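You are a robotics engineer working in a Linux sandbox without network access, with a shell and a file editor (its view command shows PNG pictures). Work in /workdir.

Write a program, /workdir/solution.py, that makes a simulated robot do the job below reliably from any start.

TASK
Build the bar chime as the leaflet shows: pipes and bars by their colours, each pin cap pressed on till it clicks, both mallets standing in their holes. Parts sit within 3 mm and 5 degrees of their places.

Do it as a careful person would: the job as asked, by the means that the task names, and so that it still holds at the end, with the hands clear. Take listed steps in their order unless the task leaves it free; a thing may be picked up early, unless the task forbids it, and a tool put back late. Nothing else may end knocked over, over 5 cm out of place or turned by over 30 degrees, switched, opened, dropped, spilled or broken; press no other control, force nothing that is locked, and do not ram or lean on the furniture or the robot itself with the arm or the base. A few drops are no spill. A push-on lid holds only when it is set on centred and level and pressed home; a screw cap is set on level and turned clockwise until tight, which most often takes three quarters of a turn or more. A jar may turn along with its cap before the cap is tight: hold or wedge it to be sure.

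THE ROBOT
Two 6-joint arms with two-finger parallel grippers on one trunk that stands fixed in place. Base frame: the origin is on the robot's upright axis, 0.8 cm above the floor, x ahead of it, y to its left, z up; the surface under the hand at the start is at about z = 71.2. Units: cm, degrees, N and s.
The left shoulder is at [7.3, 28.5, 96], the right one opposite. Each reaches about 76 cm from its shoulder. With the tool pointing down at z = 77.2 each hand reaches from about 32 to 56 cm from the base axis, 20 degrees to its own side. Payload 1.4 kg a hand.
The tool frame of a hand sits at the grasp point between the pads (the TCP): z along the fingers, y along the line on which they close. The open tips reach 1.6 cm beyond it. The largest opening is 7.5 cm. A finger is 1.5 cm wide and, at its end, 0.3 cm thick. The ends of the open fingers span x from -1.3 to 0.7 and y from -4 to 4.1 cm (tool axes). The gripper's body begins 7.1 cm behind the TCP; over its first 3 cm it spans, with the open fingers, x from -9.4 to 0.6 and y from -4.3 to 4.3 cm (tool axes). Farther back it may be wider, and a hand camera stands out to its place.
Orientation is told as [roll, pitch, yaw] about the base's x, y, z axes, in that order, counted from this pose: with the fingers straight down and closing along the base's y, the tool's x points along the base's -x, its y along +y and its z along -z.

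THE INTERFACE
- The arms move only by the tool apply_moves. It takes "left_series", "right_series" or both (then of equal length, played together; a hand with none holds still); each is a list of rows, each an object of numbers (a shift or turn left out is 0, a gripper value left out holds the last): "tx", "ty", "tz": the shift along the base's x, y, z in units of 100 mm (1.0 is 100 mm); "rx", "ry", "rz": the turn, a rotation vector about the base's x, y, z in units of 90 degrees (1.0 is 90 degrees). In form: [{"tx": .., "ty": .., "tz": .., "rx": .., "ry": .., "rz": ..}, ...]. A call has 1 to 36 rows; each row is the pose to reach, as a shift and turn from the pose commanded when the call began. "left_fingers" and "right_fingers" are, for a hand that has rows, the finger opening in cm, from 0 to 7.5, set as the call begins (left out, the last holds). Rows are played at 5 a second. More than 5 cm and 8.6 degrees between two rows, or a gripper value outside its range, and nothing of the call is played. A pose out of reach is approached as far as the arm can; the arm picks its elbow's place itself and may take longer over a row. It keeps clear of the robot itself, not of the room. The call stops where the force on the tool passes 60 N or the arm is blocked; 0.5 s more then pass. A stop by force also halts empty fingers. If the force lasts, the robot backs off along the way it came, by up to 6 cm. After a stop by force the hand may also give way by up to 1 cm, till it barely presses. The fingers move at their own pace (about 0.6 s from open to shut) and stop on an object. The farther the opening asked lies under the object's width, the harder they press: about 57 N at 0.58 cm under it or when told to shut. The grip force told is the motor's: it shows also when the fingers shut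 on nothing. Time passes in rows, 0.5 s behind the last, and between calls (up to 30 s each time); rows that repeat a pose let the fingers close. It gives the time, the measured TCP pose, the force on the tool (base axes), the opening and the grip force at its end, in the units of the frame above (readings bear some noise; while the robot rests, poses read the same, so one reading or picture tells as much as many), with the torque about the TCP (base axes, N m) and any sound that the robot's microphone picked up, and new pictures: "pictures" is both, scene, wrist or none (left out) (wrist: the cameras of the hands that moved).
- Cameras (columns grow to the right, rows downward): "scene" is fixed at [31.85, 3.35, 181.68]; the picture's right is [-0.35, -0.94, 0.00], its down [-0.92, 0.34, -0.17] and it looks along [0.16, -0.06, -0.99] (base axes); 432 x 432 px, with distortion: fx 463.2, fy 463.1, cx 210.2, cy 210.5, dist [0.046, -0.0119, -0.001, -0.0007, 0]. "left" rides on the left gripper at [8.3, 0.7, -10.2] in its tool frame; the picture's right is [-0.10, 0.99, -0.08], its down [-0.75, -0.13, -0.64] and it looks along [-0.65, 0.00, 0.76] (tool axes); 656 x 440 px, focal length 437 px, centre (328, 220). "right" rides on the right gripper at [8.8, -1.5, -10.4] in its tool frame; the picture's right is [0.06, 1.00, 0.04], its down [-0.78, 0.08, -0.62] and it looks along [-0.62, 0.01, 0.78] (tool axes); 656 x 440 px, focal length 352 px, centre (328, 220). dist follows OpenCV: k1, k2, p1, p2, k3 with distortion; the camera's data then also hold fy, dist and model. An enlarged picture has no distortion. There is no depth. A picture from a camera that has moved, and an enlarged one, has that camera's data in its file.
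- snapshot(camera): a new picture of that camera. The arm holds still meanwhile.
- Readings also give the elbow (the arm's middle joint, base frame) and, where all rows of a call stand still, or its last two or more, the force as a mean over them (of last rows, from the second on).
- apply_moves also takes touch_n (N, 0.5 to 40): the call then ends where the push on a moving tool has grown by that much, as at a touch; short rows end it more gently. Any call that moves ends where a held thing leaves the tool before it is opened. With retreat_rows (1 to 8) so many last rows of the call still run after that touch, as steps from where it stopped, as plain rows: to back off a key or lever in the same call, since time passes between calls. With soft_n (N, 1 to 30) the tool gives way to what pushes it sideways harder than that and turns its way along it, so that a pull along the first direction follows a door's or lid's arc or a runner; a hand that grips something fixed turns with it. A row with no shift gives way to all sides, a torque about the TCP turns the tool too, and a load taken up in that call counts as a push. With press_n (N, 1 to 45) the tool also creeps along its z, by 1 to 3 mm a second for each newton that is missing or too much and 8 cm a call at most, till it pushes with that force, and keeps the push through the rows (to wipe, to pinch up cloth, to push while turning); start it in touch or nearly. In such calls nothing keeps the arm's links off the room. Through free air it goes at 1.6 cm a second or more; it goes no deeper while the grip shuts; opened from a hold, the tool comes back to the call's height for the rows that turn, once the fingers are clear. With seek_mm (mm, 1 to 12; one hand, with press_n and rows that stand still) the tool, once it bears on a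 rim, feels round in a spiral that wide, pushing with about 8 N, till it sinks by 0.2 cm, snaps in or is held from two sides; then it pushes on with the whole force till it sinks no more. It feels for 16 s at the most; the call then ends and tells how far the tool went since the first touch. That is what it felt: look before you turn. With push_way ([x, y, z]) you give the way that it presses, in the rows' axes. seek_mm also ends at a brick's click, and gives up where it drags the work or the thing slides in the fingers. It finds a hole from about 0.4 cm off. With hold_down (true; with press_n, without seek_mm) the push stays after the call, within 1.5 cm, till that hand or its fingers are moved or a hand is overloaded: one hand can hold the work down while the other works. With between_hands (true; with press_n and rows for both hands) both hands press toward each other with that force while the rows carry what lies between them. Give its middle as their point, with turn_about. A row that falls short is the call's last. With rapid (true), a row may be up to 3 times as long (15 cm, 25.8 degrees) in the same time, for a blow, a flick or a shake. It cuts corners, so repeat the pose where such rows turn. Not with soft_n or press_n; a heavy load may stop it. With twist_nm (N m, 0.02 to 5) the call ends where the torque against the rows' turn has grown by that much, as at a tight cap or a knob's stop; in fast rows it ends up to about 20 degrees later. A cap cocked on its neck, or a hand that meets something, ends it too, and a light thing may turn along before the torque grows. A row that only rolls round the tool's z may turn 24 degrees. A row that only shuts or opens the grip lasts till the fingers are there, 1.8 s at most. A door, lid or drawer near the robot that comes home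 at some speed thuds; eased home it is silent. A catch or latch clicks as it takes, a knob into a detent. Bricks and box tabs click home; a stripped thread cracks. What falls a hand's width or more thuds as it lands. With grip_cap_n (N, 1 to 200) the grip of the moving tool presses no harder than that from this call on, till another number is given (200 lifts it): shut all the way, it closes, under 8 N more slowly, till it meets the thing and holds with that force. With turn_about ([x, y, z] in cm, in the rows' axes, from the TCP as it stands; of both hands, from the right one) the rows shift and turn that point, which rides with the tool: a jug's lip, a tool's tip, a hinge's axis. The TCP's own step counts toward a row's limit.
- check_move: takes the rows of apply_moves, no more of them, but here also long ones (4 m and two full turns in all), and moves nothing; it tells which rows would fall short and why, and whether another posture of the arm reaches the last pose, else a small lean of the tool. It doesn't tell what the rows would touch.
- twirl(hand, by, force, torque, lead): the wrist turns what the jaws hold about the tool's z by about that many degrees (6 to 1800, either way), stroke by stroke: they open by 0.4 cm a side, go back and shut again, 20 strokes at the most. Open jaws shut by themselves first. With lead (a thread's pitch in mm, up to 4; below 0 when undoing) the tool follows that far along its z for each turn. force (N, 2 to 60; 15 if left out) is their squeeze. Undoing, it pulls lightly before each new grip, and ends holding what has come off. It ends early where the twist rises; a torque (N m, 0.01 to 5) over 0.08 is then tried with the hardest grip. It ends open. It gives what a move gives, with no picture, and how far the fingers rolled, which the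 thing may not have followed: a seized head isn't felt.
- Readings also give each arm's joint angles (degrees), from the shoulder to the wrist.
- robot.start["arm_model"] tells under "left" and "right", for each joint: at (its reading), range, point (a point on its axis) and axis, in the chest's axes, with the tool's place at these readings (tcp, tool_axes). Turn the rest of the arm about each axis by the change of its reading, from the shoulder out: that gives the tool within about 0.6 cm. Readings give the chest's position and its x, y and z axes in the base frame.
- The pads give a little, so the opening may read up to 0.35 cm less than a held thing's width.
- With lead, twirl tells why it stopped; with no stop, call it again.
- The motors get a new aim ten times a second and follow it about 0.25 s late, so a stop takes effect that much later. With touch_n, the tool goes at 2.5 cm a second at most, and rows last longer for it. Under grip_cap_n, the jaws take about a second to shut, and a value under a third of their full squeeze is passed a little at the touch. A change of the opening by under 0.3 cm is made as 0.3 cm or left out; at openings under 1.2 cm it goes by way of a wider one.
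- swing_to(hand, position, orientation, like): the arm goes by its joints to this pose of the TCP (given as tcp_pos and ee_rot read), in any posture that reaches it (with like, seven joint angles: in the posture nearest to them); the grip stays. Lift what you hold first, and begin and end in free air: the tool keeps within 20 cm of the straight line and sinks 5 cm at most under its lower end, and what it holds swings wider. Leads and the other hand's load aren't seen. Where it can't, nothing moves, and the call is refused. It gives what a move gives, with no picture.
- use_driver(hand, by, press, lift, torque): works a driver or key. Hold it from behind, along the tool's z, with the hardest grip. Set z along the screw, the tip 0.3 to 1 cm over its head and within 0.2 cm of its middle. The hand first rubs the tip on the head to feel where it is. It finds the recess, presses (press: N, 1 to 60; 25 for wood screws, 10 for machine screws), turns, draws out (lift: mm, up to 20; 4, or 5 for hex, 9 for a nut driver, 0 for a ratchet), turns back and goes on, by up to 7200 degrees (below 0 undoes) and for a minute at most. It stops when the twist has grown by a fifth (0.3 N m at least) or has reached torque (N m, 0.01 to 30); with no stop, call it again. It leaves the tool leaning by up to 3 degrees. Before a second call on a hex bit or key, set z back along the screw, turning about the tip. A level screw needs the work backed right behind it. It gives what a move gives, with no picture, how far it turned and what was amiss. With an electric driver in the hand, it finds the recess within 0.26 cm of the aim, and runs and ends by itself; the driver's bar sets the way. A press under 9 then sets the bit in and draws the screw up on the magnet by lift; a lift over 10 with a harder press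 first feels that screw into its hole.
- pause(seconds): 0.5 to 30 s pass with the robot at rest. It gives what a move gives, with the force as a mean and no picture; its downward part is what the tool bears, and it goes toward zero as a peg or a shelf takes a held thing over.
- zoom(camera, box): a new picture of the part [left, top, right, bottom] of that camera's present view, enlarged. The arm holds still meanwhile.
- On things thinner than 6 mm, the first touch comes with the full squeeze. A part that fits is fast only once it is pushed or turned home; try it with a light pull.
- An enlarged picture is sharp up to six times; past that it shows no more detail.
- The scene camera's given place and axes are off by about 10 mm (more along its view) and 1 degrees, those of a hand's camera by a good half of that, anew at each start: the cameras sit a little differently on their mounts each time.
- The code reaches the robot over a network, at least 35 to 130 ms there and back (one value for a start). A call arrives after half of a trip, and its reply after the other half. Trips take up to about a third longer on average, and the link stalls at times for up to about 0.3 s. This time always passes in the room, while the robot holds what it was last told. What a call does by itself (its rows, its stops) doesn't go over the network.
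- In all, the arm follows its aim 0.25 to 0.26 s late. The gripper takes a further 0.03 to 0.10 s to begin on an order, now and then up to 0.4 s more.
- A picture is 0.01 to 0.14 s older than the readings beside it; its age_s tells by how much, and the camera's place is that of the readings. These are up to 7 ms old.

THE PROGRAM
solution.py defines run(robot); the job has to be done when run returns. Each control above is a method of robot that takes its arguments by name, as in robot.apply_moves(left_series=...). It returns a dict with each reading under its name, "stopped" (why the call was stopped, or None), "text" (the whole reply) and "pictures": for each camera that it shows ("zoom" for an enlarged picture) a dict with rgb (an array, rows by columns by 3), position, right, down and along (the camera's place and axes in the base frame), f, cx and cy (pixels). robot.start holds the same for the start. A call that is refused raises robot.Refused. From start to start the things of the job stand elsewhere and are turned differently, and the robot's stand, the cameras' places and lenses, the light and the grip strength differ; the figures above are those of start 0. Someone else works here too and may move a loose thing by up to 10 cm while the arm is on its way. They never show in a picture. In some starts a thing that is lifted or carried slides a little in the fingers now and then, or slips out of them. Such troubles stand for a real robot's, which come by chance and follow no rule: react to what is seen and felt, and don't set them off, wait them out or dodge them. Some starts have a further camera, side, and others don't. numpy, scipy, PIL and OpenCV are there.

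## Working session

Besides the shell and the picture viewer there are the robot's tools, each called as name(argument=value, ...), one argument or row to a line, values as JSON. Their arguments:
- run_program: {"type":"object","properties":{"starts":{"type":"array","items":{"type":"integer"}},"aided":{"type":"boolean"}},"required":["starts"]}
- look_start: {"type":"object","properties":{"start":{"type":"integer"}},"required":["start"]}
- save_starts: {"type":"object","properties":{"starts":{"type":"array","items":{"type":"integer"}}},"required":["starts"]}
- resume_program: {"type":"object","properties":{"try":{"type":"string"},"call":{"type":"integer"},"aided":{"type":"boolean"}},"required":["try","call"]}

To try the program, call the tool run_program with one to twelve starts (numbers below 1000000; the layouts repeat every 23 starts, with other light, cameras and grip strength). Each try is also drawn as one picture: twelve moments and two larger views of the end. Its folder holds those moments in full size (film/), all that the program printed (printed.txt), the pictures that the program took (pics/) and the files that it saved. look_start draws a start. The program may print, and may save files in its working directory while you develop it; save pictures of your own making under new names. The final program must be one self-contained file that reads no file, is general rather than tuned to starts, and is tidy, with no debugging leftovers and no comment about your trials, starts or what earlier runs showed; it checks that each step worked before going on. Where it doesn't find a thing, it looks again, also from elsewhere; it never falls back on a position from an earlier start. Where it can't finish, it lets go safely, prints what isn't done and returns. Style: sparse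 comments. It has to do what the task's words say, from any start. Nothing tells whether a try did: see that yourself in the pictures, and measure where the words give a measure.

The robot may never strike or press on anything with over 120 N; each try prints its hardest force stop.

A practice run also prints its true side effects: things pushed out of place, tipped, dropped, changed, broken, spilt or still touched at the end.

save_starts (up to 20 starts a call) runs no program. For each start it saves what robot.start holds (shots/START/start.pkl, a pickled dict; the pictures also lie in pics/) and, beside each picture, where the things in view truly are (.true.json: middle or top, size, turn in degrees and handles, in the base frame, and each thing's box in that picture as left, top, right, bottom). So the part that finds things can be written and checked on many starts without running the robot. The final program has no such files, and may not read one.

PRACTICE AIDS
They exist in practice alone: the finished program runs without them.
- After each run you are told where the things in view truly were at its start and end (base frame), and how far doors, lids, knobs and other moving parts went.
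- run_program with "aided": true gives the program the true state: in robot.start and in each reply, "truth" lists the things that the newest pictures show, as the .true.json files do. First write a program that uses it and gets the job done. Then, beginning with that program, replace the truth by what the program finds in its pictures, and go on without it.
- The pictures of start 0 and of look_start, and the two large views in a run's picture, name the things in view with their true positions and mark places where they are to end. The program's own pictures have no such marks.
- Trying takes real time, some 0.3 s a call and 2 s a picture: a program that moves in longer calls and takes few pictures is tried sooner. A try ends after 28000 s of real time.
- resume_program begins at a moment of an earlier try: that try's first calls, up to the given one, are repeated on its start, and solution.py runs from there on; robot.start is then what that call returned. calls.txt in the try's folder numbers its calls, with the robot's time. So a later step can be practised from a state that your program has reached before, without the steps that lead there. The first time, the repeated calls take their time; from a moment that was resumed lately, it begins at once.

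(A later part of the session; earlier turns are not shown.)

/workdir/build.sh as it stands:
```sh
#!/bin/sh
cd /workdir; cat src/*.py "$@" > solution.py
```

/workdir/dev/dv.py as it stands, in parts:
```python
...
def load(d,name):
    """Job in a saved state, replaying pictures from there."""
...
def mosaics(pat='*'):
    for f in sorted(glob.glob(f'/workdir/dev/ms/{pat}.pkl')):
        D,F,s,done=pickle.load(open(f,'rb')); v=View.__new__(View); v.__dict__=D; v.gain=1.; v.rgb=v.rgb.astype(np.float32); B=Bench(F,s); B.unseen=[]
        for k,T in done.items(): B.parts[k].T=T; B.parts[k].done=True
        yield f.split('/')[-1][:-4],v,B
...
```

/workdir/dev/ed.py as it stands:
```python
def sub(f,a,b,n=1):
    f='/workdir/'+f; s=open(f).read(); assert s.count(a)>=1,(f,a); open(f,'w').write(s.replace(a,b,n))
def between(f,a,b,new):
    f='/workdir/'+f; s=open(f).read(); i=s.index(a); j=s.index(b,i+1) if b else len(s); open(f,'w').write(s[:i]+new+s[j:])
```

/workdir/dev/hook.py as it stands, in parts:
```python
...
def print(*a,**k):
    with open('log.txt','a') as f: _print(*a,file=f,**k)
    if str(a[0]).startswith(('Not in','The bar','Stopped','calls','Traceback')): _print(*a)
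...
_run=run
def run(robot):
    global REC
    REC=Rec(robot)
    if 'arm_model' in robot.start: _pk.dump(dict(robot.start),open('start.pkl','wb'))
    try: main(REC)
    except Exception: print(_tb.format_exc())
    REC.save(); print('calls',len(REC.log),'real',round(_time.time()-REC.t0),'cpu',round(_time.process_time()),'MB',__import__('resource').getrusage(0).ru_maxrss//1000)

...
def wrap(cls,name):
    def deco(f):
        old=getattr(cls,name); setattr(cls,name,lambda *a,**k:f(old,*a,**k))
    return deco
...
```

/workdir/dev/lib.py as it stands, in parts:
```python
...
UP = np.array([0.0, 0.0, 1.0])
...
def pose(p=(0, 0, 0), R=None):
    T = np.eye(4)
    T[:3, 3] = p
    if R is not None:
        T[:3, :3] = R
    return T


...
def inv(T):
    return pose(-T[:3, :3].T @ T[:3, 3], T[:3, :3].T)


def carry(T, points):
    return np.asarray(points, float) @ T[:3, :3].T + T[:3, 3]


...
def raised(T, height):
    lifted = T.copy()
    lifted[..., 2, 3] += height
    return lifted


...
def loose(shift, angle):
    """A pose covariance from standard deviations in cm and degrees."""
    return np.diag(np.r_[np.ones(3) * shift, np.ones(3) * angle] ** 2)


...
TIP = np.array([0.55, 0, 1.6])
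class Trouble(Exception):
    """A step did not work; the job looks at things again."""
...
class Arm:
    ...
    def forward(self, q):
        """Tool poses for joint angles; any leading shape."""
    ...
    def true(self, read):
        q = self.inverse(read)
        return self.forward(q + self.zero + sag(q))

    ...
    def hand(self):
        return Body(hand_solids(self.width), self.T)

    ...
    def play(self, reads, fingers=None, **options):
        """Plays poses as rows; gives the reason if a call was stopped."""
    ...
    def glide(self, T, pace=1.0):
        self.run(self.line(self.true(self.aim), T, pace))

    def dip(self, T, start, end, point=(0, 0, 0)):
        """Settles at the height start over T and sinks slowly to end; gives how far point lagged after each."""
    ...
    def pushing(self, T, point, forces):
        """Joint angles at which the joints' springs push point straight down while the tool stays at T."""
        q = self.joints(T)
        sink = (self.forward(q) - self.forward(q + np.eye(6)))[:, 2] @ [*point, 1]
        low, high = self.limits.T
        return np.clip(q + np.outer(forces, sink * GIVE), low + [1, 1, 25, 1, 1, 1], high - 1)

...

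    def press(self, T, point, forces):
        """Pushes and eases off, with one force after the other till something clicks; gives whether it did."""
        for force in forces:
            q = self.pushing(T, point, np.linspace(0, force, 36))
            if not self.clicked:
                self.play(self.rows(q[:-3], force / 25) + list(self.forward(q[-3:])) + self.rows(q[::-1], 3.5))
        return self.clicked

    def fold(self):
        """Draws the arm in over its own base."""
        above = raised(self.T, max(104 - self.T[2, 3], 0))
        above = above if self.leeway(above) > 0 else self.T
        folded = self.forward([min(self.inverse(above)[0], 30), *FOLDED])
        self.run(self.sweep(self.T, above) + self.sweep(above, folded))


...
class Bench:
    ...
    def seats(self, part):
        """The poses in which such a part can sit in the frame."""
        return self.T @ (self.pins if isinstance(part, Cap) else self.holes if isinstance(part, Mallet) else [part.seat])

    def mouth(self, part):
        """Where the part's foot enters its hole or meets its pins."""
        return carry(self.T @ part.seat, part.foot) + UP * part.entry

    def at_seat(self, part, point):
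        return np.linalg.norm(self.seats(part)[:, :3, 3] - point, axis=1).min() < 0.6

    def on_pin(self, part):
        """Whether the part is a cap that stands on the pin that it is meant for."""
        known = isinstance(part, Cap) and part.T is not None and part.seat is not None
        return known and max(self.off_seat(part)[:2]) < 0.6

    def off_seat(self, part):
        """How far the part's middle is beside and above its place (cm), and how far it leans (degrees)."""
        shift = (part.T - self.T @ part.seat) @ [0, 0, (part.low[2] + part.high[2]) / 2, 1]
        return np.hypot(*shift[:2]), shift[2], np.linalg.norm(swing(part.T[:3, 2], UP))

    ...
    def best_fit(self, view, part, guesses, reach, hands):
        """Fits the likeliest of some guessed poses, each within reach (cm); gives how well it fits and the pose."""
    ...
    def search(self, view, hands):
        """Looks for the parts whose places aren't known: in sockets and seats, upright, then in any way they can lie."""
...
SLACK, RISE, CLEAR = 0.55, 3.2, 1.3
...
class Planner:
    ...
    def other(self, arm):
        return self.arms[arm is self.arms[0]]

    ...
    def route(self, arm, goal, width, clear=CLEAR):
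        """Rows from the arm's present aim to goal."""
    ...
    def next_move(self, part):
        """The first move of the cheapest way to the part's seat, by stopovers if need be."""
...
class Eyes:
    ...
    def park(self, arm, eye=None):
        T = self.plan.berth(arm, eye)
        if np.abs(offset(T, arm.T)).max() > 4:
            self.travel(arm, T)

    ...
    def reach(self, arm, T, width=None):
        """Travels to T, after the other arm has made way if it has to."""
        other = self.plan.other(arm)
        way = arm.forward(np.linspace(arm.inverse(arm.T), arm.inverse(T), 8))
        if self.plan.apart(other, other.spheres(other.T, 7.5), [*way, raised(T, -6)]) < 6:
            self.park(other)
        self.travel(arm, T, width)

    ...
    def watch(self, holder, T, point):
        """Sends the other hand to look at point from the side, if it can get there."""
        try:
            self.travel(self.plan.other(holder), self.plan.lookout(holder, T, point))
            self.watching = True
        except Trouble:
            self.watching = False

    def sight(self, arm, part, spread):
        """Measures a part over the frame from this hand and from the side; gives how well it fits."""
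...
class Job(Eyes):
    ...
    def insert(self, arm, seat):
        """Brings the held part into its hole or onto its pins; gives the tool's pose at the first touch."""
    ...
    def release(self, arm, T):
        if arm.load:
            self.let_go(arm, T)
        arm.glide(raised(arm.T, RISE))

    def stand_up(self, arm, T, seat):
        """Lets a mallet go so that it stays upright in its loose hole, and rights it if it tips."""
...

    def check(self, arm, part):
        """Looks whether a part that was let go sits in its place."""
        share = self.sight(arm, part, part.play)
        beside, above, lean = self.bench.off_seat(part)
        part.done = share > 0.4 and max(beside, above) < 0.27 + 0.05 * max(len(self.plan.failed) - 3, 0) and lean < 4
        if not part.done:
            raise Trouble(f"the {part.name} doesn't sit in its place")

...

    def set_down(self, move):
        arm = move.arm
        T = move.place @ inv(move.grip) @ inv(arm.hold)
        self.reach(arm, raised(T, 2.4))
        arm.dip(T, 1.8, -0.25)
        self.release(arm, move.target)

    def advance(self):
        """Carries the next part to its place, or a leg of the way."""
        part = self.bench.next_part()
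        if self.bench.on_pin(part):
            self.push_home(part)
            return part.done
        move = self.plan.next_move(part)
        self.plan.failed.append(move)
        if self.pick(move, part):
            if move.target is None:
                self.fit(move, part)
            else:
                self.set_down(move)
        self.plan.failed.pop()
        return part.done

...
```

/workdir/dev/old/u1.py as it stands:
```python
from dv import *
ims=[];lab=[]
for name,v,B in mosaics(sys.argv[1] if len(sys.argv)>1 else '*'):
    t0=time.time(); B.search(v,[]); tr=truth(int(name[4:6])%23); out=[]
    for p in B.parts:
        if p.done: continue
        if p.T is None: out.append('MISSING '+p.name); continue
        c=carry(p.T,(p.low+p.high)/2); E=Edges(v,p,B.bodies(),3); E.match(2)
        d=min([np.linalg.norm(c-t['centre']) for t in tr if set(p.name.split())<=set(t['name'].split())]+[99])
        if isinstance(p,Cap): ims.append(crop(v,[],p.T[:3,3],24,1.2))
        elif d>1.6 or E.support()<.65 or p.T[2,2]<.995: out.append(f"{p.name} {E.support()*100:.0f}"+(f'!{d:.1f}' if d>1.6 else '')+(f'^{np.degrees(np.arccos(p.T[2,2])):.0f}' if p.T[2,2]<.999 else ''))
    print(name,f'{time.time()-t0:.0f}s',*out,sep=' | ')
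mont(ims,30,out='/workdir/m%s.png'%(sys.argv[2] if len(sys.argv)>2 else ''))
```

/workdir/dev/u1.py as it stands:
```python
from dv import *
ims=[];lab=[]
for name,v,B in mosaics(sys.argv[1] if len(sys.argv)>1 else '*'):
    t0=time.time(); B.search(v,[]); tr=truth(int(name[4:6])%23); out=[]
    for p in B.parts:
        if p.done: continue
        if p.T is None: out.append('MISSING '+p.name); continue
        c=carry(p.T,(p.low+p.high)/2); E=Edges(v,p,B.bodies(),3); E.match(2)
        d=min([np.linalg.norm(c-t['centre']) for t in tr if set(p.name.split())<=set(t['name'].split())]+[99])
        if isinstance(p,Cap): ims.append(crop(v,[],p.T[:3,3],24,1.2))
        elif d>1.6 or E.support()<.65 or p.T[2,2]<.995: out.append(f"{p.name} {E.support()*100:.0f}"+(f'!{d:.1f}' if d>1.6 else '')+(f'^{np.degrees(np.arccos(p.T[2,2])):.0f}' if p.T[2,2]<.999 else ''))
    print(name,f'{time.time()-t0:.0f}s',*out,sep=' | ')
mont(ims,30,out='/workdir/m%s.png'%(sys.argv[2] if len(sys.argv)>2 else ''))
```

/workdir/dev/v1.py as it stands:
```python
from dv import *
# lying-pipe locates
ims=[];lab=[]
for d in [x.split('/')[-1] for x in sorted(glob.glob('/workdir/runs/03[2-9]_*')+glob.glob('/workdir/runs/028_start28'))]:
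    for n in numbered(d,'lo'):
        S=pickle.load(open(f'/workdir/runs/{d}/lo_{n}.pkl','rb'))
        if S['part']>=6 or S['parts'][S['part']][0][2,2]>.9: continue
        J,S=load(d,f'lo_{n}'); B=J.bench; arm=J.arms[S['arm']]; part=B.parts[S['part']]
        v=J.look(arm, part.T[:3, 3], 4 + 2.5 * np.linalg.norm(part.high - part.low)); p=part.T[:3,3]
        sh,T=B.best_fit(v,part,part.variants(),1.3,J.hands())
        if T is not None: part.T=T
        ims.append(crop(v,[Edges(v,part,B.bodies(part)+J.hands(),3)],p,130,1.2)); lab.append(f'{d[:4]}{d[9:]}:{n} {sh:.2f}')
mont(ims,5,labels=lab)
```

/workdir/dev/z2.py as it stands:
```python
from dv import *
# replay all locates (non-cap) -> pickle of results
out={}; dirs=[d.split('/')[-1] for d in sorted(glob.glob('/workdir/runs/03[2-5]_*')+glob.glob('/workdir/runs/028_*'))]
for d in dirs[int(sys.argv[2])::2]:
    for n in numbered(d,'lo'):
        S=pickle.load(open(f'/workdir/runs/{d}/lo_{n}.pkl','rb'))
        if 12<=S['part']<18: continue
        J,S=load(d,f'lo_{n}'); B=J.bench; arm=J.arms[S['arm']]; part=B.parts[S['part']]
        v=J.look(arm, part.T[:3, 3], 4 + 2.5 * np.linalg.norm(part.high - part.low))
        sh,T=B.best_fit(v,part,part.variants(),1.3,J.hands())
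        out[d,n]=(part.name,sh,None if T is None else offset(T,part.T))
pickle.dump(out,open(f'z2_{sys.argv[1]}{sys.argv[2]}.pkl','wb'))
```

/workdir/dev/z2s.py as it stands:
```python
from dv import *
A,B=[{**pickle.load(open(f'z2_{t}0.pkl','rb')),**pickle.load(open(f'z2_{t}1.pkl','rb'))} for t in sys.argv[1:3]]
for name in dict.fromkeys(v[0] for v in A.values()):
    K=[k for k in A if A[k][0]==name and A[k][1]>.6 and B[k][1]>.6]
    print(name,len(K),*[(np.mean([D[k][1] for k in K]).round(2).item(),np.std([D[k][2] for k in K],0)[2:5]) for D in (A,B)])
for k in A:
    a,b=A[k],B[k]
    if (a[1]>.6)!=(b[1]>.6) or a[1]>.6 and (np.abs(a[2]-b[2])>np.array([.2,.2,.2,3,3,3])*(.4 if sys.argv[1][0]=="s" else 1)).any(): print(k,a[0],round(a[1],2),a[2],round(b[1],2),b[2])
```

View /workdir/m1.png

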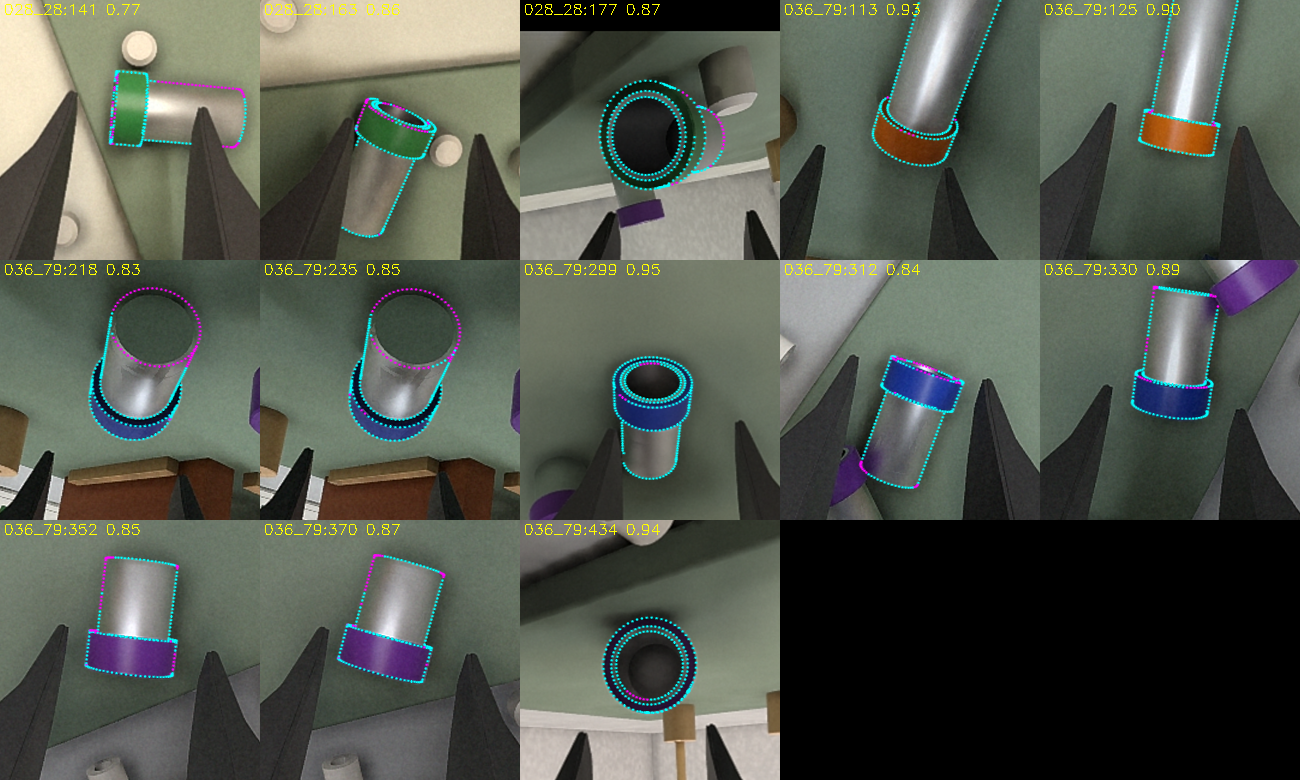

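View /workdir/m.png

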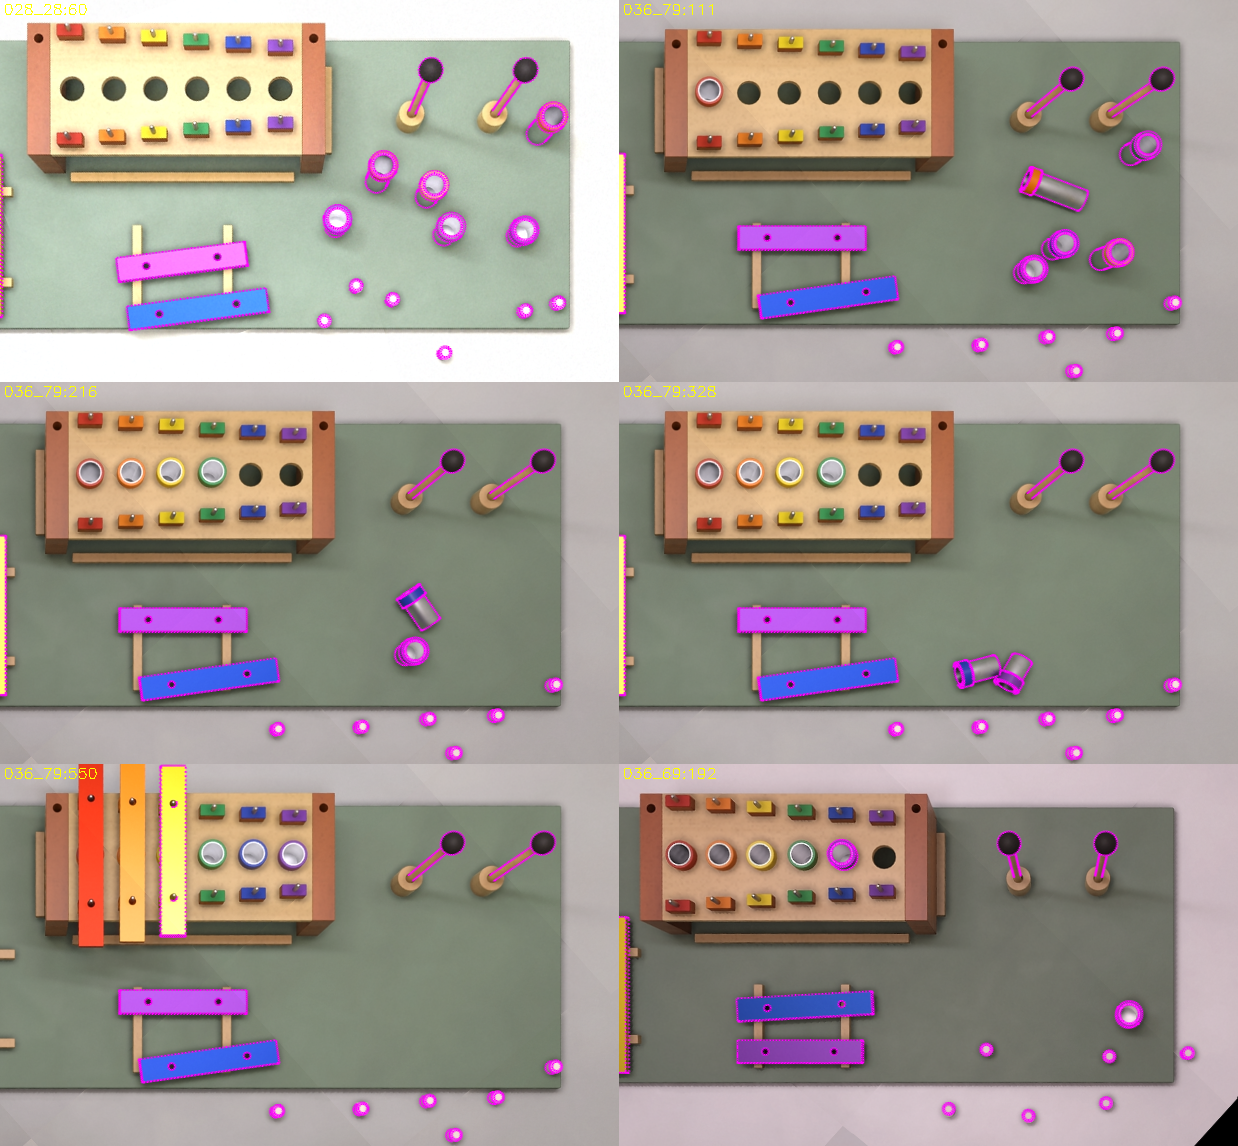

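```bash
cd /workdir/dev && python - <<'E'
from ed import *
between('src/7_job.py','    def check(self, arm, part):','    def set_down(','''    def sits(self, arm, part):
        """Looks whether a part that was let go sits in its place."""
        share = self.sight(arm, part, part.play)
        beside, above, lean = self.bench.off_seat(part)
        part.done = share > 0.4 and max(beside, above) < 0.27 + 0.05 * max(len(self.plan.failed) - 3, 0) and lean < 4
        return part.done

    def inspect(self, part):
        """As sits, with both hands looking from the sides."""
        self.park(self.arms[0])
        for arm in self.arms:
            self.watch(arm, arm.T, self.bench.mouth(part) + UP * 4 * isinstance(part, Mallet))
        return self.sits(self.arms[1], part)

    def fit(self, move, part):
        """Puts the held part in its place."""
        arm, seat = move.arm, raised(move.place @ inv(move.grip), -part.drop)
        arm.clicked = self.plan.other(arm).clicked = False
        home = raised(self.insert(arm, seat), part.drop - part.entry)
        arm.glide(home, 0.5)
        if isinstance(part, Cap):
            arm.press(home, arm.hold[:3, 3], [24])
        if isinstance(part, Mallet):
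            self.stand_up(arm, home, seat)
        self.release(arm, seat)
        if isinstance(part, Cap):
            part.done = arm.clicked
        elif isinstance(part, Mallet):  # setting one may tip the other
            if not all(self.inspect(mallet) for mallet in [part] + [m for m in self.bench.mallets if m.done]):
                raise Trouble("a mallet doesn't stand upright")
        elif not self.sits(arm, part):
            raise Trouble(f"the {part.name} doesn't sit in its place")

    def push_home(self, cap):
        """Presses a cap that is too tight for the grip with the shut fingertips till it clicks."""
        cap.T, point = self.bench.T @ cap.seat, self.bench.mouth(cap)
        pushes = self.plan.pushes(carry(cap.T, cap.high * UP))[:2]
        arm, T = pushes[cap.pushed % len(pushes)]
        cap.pushed += 1
        self.reach(arm, raised(T, RISE), 0)
        self.watch(arm, T, point)
        lags = arm.dip(T, 2.6, 1.5, TIP)
        if self.sight(arm, cap, loose(0.15, 1)) < 0.55 or not self.bench.on_pin(cap):
            self.bench.misses.append((cap.name, point))
            cap.T = None
            raise Trouble("the pin cap is not on its pin")
        T = pose(((arm.T @ arm.hold - cap.T)[:3, 3] - np.mean(lags, axis=0))) @ T
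        arm.dip(T, 1.2, -0.2)
        arm.press(T, TIP, [38, 50, 60])
        arm.glide(raised(T, RISE))
        cap.done = any(hand.clicked for hand in self.arms) or cap.pushed > 2 and self.bench.off_seat(cap)[1] < 0.04

''')
sub('src/7_job.py','''        move = self.plan.next_move(part)
        self.plan.failed.append''','''        if part.colour is not None and self.bench.at_seat(part, part.T[:3, 3]) and self.inspect(part):
            return True
        move = self.plan.next_move(part)
        self.plan.failed.append''')
between('src/3_arm.py','    def press(','    def fold(','''    def press(self, T, point, forces):
        """Pushes and eases off, with one force after the other till something clicks or the arm is stopped."""
        for force in forces:
            q = self.pushing(T, point, np.linspace(0, force, 36))
            rows = self.rows(q[:-3], force / 25) + list(self.forward(q[-3:])) + self.rows(q[::-1], 3.5)
            if self.clicked or self.play(rows):
                return

''')
E
cat ../src/*.py > lib.py; cat z3.py; ls ms | tr '\n' ' '; cat u_new.cmp | head -5; python mk.py 036 | tail -2
```

```text
from dv import *
out={}; dirs=[d.split('/')[-1] for d in sorted(glob.glob('/workdir/runs/03[25]_*'))]
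for d in dirs[int(sys.argv[2])::2]:
    for n in numbered(d,'si')[::3]:
        J,S=load(d,f'si_{n}'); B=J.bench; arm=J.arms[S['arm']]; part=B.parts[S['part']]; J.watching=S['watching']
        sh=J.sight(arm,part,S['args'][1])
        out[d,n]=(part.name,sh,np.r_[carry(part.T,part.foot)-S['args'][0],np.degrees(part.T[:2,2]),0])
pickle.dump(out,open(f'z2_s{sys.argv[1]}{sys.argv[2]}.pkl','wb'))
007_00_000.pkl 007_01_000.pkl 007_02_000.pkl 007_03_000.pkl 007_04_000.pkl 007_05_000.pkl 007_06_000.pkl 007_07_000.pkl 007_08_000.pkl 007_09_000.pkl 007_10_000.pkl 007_11_000.pkl 020_00_057.pkl 020_00_137.pkl 020_09_063.pkl 020_09_404.pkl 020_09_484.pkl 020_09_541.pkl 023_01_062.pkl 023_01_390.pkl 023_02_062.pkl 023_02_190.pkl 023_02_397.pkl 023_02_497.pkl 023_02_553.pkl 023_03_062.pkl 023_03_192.pkl 023_03_272.pkl 023_04_062.pkl 023_04_111.pkl 023_08_058.pkl 023_08_365.pkl 023_10_063.pkl 023_10_204.pkl 023_10_411.pkl 025_06_058.pkl 025_06_202.pkl 025_06_376.pkl 025_06_554.pkl 025_08_058.pkl 025_08_178.pkl 025_08_244.pkl 025_08_387.pkl 025_08_612.pkl 025_08_712.pkl 025_10_063.pkl 025_10_148.pkl 025_10_212.pkl 025_10_249.pkl 025_10_397.pkl 025_10_439.pkl 025_10_484.pkl 025_10_570.pkl 025_10_675.pkl 025_11_060.pkl 025_11_1219.pkl 025_11_1923.pkl 025_11_2165.pkl 025_11_2252.pkl 025_11_232.pkl 025_11_397.pkl 025_24_057.pkl 025_24_140.pkl 025_24_245.pkl 025_24_285.pkl 025_24_429.pkl 025_24_586.pkl 025_26_058.pkl 025_26_246.pkl 025_26_390.pkl 025_26_494.pkl 025_26_608.pkl 025_26_705.pkl 028_23_062.pkl 028_23_1004.pkl 028_23_360.pkl 028_23_508.pkl 028_23_705.pkl 028_25_061.pkl 028_25_237.pkl 028_25_384.pkl 028_25_593.pkl 028_27_057.pkl 028_27_090.pkl 028_27_205.pkl 028_27_352.pkl 028_27_497.pkl 028_27_647.pkl 028_28_058.pkl 028_28_139.pkl 028_28_152.pkl 028_28_265.pkl 028_28_409.pkl 028_28_583.pkl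 028_28_721.pkl 028_30_063.pkl 028_30_214.pkl 028_30_362.pkl 028_30_602.pkl 028_30_688.pkl 028_32_060.pkl 028_32_206.pkl 028_32_262.pkl 028_32_364.pkl 028_32_519.pkl 028_32_590.pkl 032_29_063.pkl 032_29_211.pkl 032_29_441.pkl 032_29_645.pkl 032_31_058.pkl 032_31_206.pkl 032_31_350.pkl 032_31_547.pkl 032_33_063.pkl 032_33_216.pkl 032_33_284.pkl 032_33_396.pkl 032_33_544.pkl 032_33_589.pkl 032_34_057.pkl 032_34_202.pkl 032_34_376.pkl 032_34_585.pkl 032_47_058.pkl 032_47_094.pkl 032_47_239.pkl 032_49_062.pkl 032_49_211.pkl 032_49_359.pkl 032_49_505.pkl 007_00_000
007_01_000
007_02_000
007_03_000
007_04_000
```

```bash
cd /workdir/dev && cp u_new1.txt u_old1.txt; cp u_new2.txt u_old2.txt; cp z2_new0.pkl z2_old0.pkl; cp z2_new1.pkl z2_old1.pkl; head -1 u_old1.txt u_old2.txt; (python u1.py '0??_?[02468]_*' a > u_new1.txt 2>&1 & python u1.py '0??_?[13579]_*' b > u_new2.txt 2>&1; wait); for t in old new; do cat u_${t}1.txt u_${t}2.txt | python -c "
import sys
for l in sorted(sys.stdin):
    w=l.strip().split(' | '); print(w[0],*[x if 'MISS' in x else ' '.join(x.split()[:-1])+'!'*('!' in x)+'^'*('^' in x and int(x.split('^')[1])>10) for x in w[2:] if 'MISS' in x or '!' in x or '^' in x and int(x.split('^')[1])>10])" > u_$t.cmp; done; diff u_old.cmp u_new.cmp | grep '^[<>]' | awk 'NF>2'
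```

```text
==> u_old1.txt <==
007_00_000 | 10s

==> u_old2.txt <==
007_06_000 | 10s | red pipe 94!1.8 | orange pipe 85!1.9 | yellow pipe 90!2.2 | green pipe 91!2.1 | blue pipe 94!2.2 | purple pipe 92!1.8 | MISSING red bar | orange bar 44!10.4 | yellow bar 72!2.7 | MISSING green bar | blue bar 88!2.1 | purple bar 78!2.0 | mallet 95!2.4 | mallet 95!2.4
> 020_00_137 orange pipe!
> 036_69_192 blue pipe!
> 036_69_472 MISSING blue bar
> 036_70_058 red pipe! orange pipe! yellow pipe! green pipe! blue pipe! purple pipe! red bar! orange bar! yellow bar! green bar! blue bar! purple bar! mallet! mallet!
> 036_70_094 orange pipe! yellow pipe! green pipe! blue pipe! purple pipe! red bar! orange bar! yellow bar! green bar! blue bar! purple bar! mallet! mallet!
> 036_70_137 yellow pipe! green pipe! blue pipe! purple pipe! red bar! orange bar! yellow bar! green bar! blue bar! purple bar! mallet! mallet!
> 036_70_232 blue pipe! purple pipe! red bar! orange bar! yellow bar! green bar! blue bar! purple bar! mallet! mallet!
> 036_70_268 purple pipe! red bar! orange bar! yellow bar! green bar! blue bar! purple bar! mallet! mallet!
> 036_70_301 red bar! orange bar! yellow bar! green bar! blue bar! purple bar! mallet! mallet!
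> 036_70_401 green bar! blue bar! purple bar! mallet! mallet!
> 036_70_478 mallet! mallet!
> 036_70_541 mallet! mallet!
> 036_70_609 mallet! mallet!
> 036_72_224 purple pipe!
> 036_72_307 orange bar!
> 036_72_674 mallet!^
> 036_75_060 red pipe! orange pipe! yellow pipe! green pipe! blue pipe! purple pipe! red bar! orange bar! yellow bar! green bar! blue bar! purple bar! mallet! mallet!
> 036_75_213 purple pipe! red bar! orange bar! yellow bar! green bar! blue bar! purple bar! mallet! mallet!
> 036_75_247 red bar! orange bar! yellow bar! green bar! blue bar! purple bar! mallet! mallet!
> 036_75_299 orange bar! yellow bar! green bar! blue bar! purple bar! mallet! mallet!
> 036_75_426 mallet! mallet!
> 036_75_479 mallet! mallet!
> 036_75_531 mallet! mallet!
> 036_75_578 mallet! mallet!
> 036_75_654 mallet! mallet!
> 036_78_059 red pipe! orange pipe! green pipe! red bar! orange bar! yellow bar! green bar! mallet! mallet!
> 036_78_103 orange pipe! green pipe! red bar! orange bar! yellow bar! green bar! mallet! mallet!
> 036_78_196 blue pipe! red bar! orange bar! yellow bar! green bar! mallet! mallet!
> 036_78_255 red bar! orange bar! yellow bar! green bar! mallet! mallet!
> 036_78_428 mallet! mallet!
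> 036_78_470 mallet! mallet!
> 036_78_586 mallet! mallet!
> 036_78_618 mallet! mallet!
> 036_79_111 orange pipe!^
> 036_79_216 blue pipe!^
> 036_79_368 purple pipe!^
> 036_79_557 yellow bar!
```

```bash
cd /workdir/dev && grep -h 020_00_137 u_old?.txt u_new?.txt; python - <<'E'
from dv import *
for name,v,B in mosaics('020_00_137'):
    B.search(v,[]); print(carry(inv(B.T),B.pipes[1].T[:3,3]))
# share at empty seats
S=[]
for name,v,B in mosaics('0[23]*'):
    for part in [p for p in B.pipes+B.bars if not p.done][:1]:
        S.append((round(B.best_fit(v,part,B.seats(part),.2,[])[0],2),name,part.name))
print(sorted(S)[::-1][:16])
E
(python z2.py new 0 & python z2.py new 1; wait); python z2s.py old new
```

```text
020_00_137 | 7s | orange pipe 83!32.8
[-20.43  12.01  -1.88]
[(0.99, '036_70_401', 'green bar'), (0.88, '036_72_307', 'orange bar'), (np.float64(0.85), '036_70_232', 'blue pipe'), (np.float64(0.84), '036_69_192', 'blue pipe'), (0.8, '036_75_299', 'orange bar'), (0.79, '036_79_557', 'yellow bar'), (np.float64(0.77), '036_78_196', 'blue pipe'), (0.45, '036_79_481', 'red bar'), (0.41, '023_03_272', 'orange bar'), (0.4, '036_69_328', 'red bar'), (0.39, '036_78_255', 'red bar'), (0.39, '032_34_202', 'red bar'), (0.39, '025_08_244', 'red bar'), (0.37, '036_75_247', 'red bar'), (0.37, '028_28_265', 'red bar'), (0.35, '032_33_216', 'red bar')]
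red pipe 23 (0.88, array([0.13, 0.16, 0.34])) (0.88, array([0.13, 0.16, 0.34]))
orange pipe 23 (0.9, array([0.3 , 0.27, 0.26])) (0.9, array([0.3 , 0.27, 0.26]))
yellow pipe 20 (0.87, array([0.16, 0.28, 0.37])) (0.87, array([0.16, 0.28, 0.37]))
green pipe 22 (0.88, array([0.14, 0.4 , 0.37])) (0.89, array([0.14, 0.43, 0.4 ]))
blue pipe 20 (0.91, array([0.17, 0.45, 0.31])) (0.91, array([0.17, 0.45, 0.31]))
purple pipe 20 (0.92, array([0.19, 0.26, 0.15])) (0.92, array([0.19, 0.26, 0.15]))
red bar 24 (0.99, array([0.12, 3.12, 0.33])) (0.99, array([0.12, 3.12, 0.33]))
orange bar 21 (1.0, array([0.18, 0.49, 0.41])) (1.0, array([0.18, 0.49, 0.41]))
yellow bar 21 (1.0, array([0.09, 0.28, 0.2 ])) (1.0, array([0.09, 0.28, 0.2 ]))
green bar 25 (0.99, array([0.29, 1.09, 1.45])) (0.99, array([0.29, 1.09, 1.45]))
blue bar 20 (1.0, array([0.1 , 1.6 , 0.35])) (1.0, array([0.1 , 1.6 , 0.35]))
purple bar 21 (1.0, array([0.06, 1.7 , 1.04])) (1.0, array([0.06, 1.7 , 1.04]))
mallet 49 (1.0, array([0.13, 0.66, 0.7 ])) (1.0, array([0.13, 0.66, 0.7 ]))
('028_start28', 141) green pipe 0.3 [-0.   -0.46 -0.07 -0.26  0.17  1.56] 0.77 [  0.05   0.88  -0.22   0.01   0.27 -87.95]
('028_start28', 163) green pipe 0.66 [ 0.03  0.27  0.08 -0.08 -0.    1.19] 0.86 [  -0.09    0.22   -0.11   -1.49    0.49 -179.19]
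```

```bash
cd /workdir && cat > dev/inj2.py <<'E'
def main(robot):
    global LIMIT; LIMIT=1250
    rng=np.random.default_rng(int(abs(robot.start['left_tcp_pos'][0])*1000)); dropped=set()
    @wrap(Job,'travel')
    def _(old,J,arm,T,width=None):
        if isinstance(arm.load,Bar) and arm.load.name not in dropped:
            dropped.add(arm.load.name); rows=J.plan.route(arm,T,arm.width); h=rng.uniform(3,8.5); z0=arm.load.T[2,3]
            k=next((i for i,r in enumerate(rows) if (arm.true(r)@arm.hold)[2,3]-z0>h),len(rows)//2)
            if k: arm.run(rows[:k])
            arm.play((rows[k:]+rows[-1:]*3)[:3],arm.load.width+.5); arm.play([arm.aim]*3,0); raise Trouble('INJ%d'%h)
        return old(J,arm,T,width)
    _run(robot)
E
./build.sh dev/hook.py dev/inj2.py
```

```text
(no output)
```

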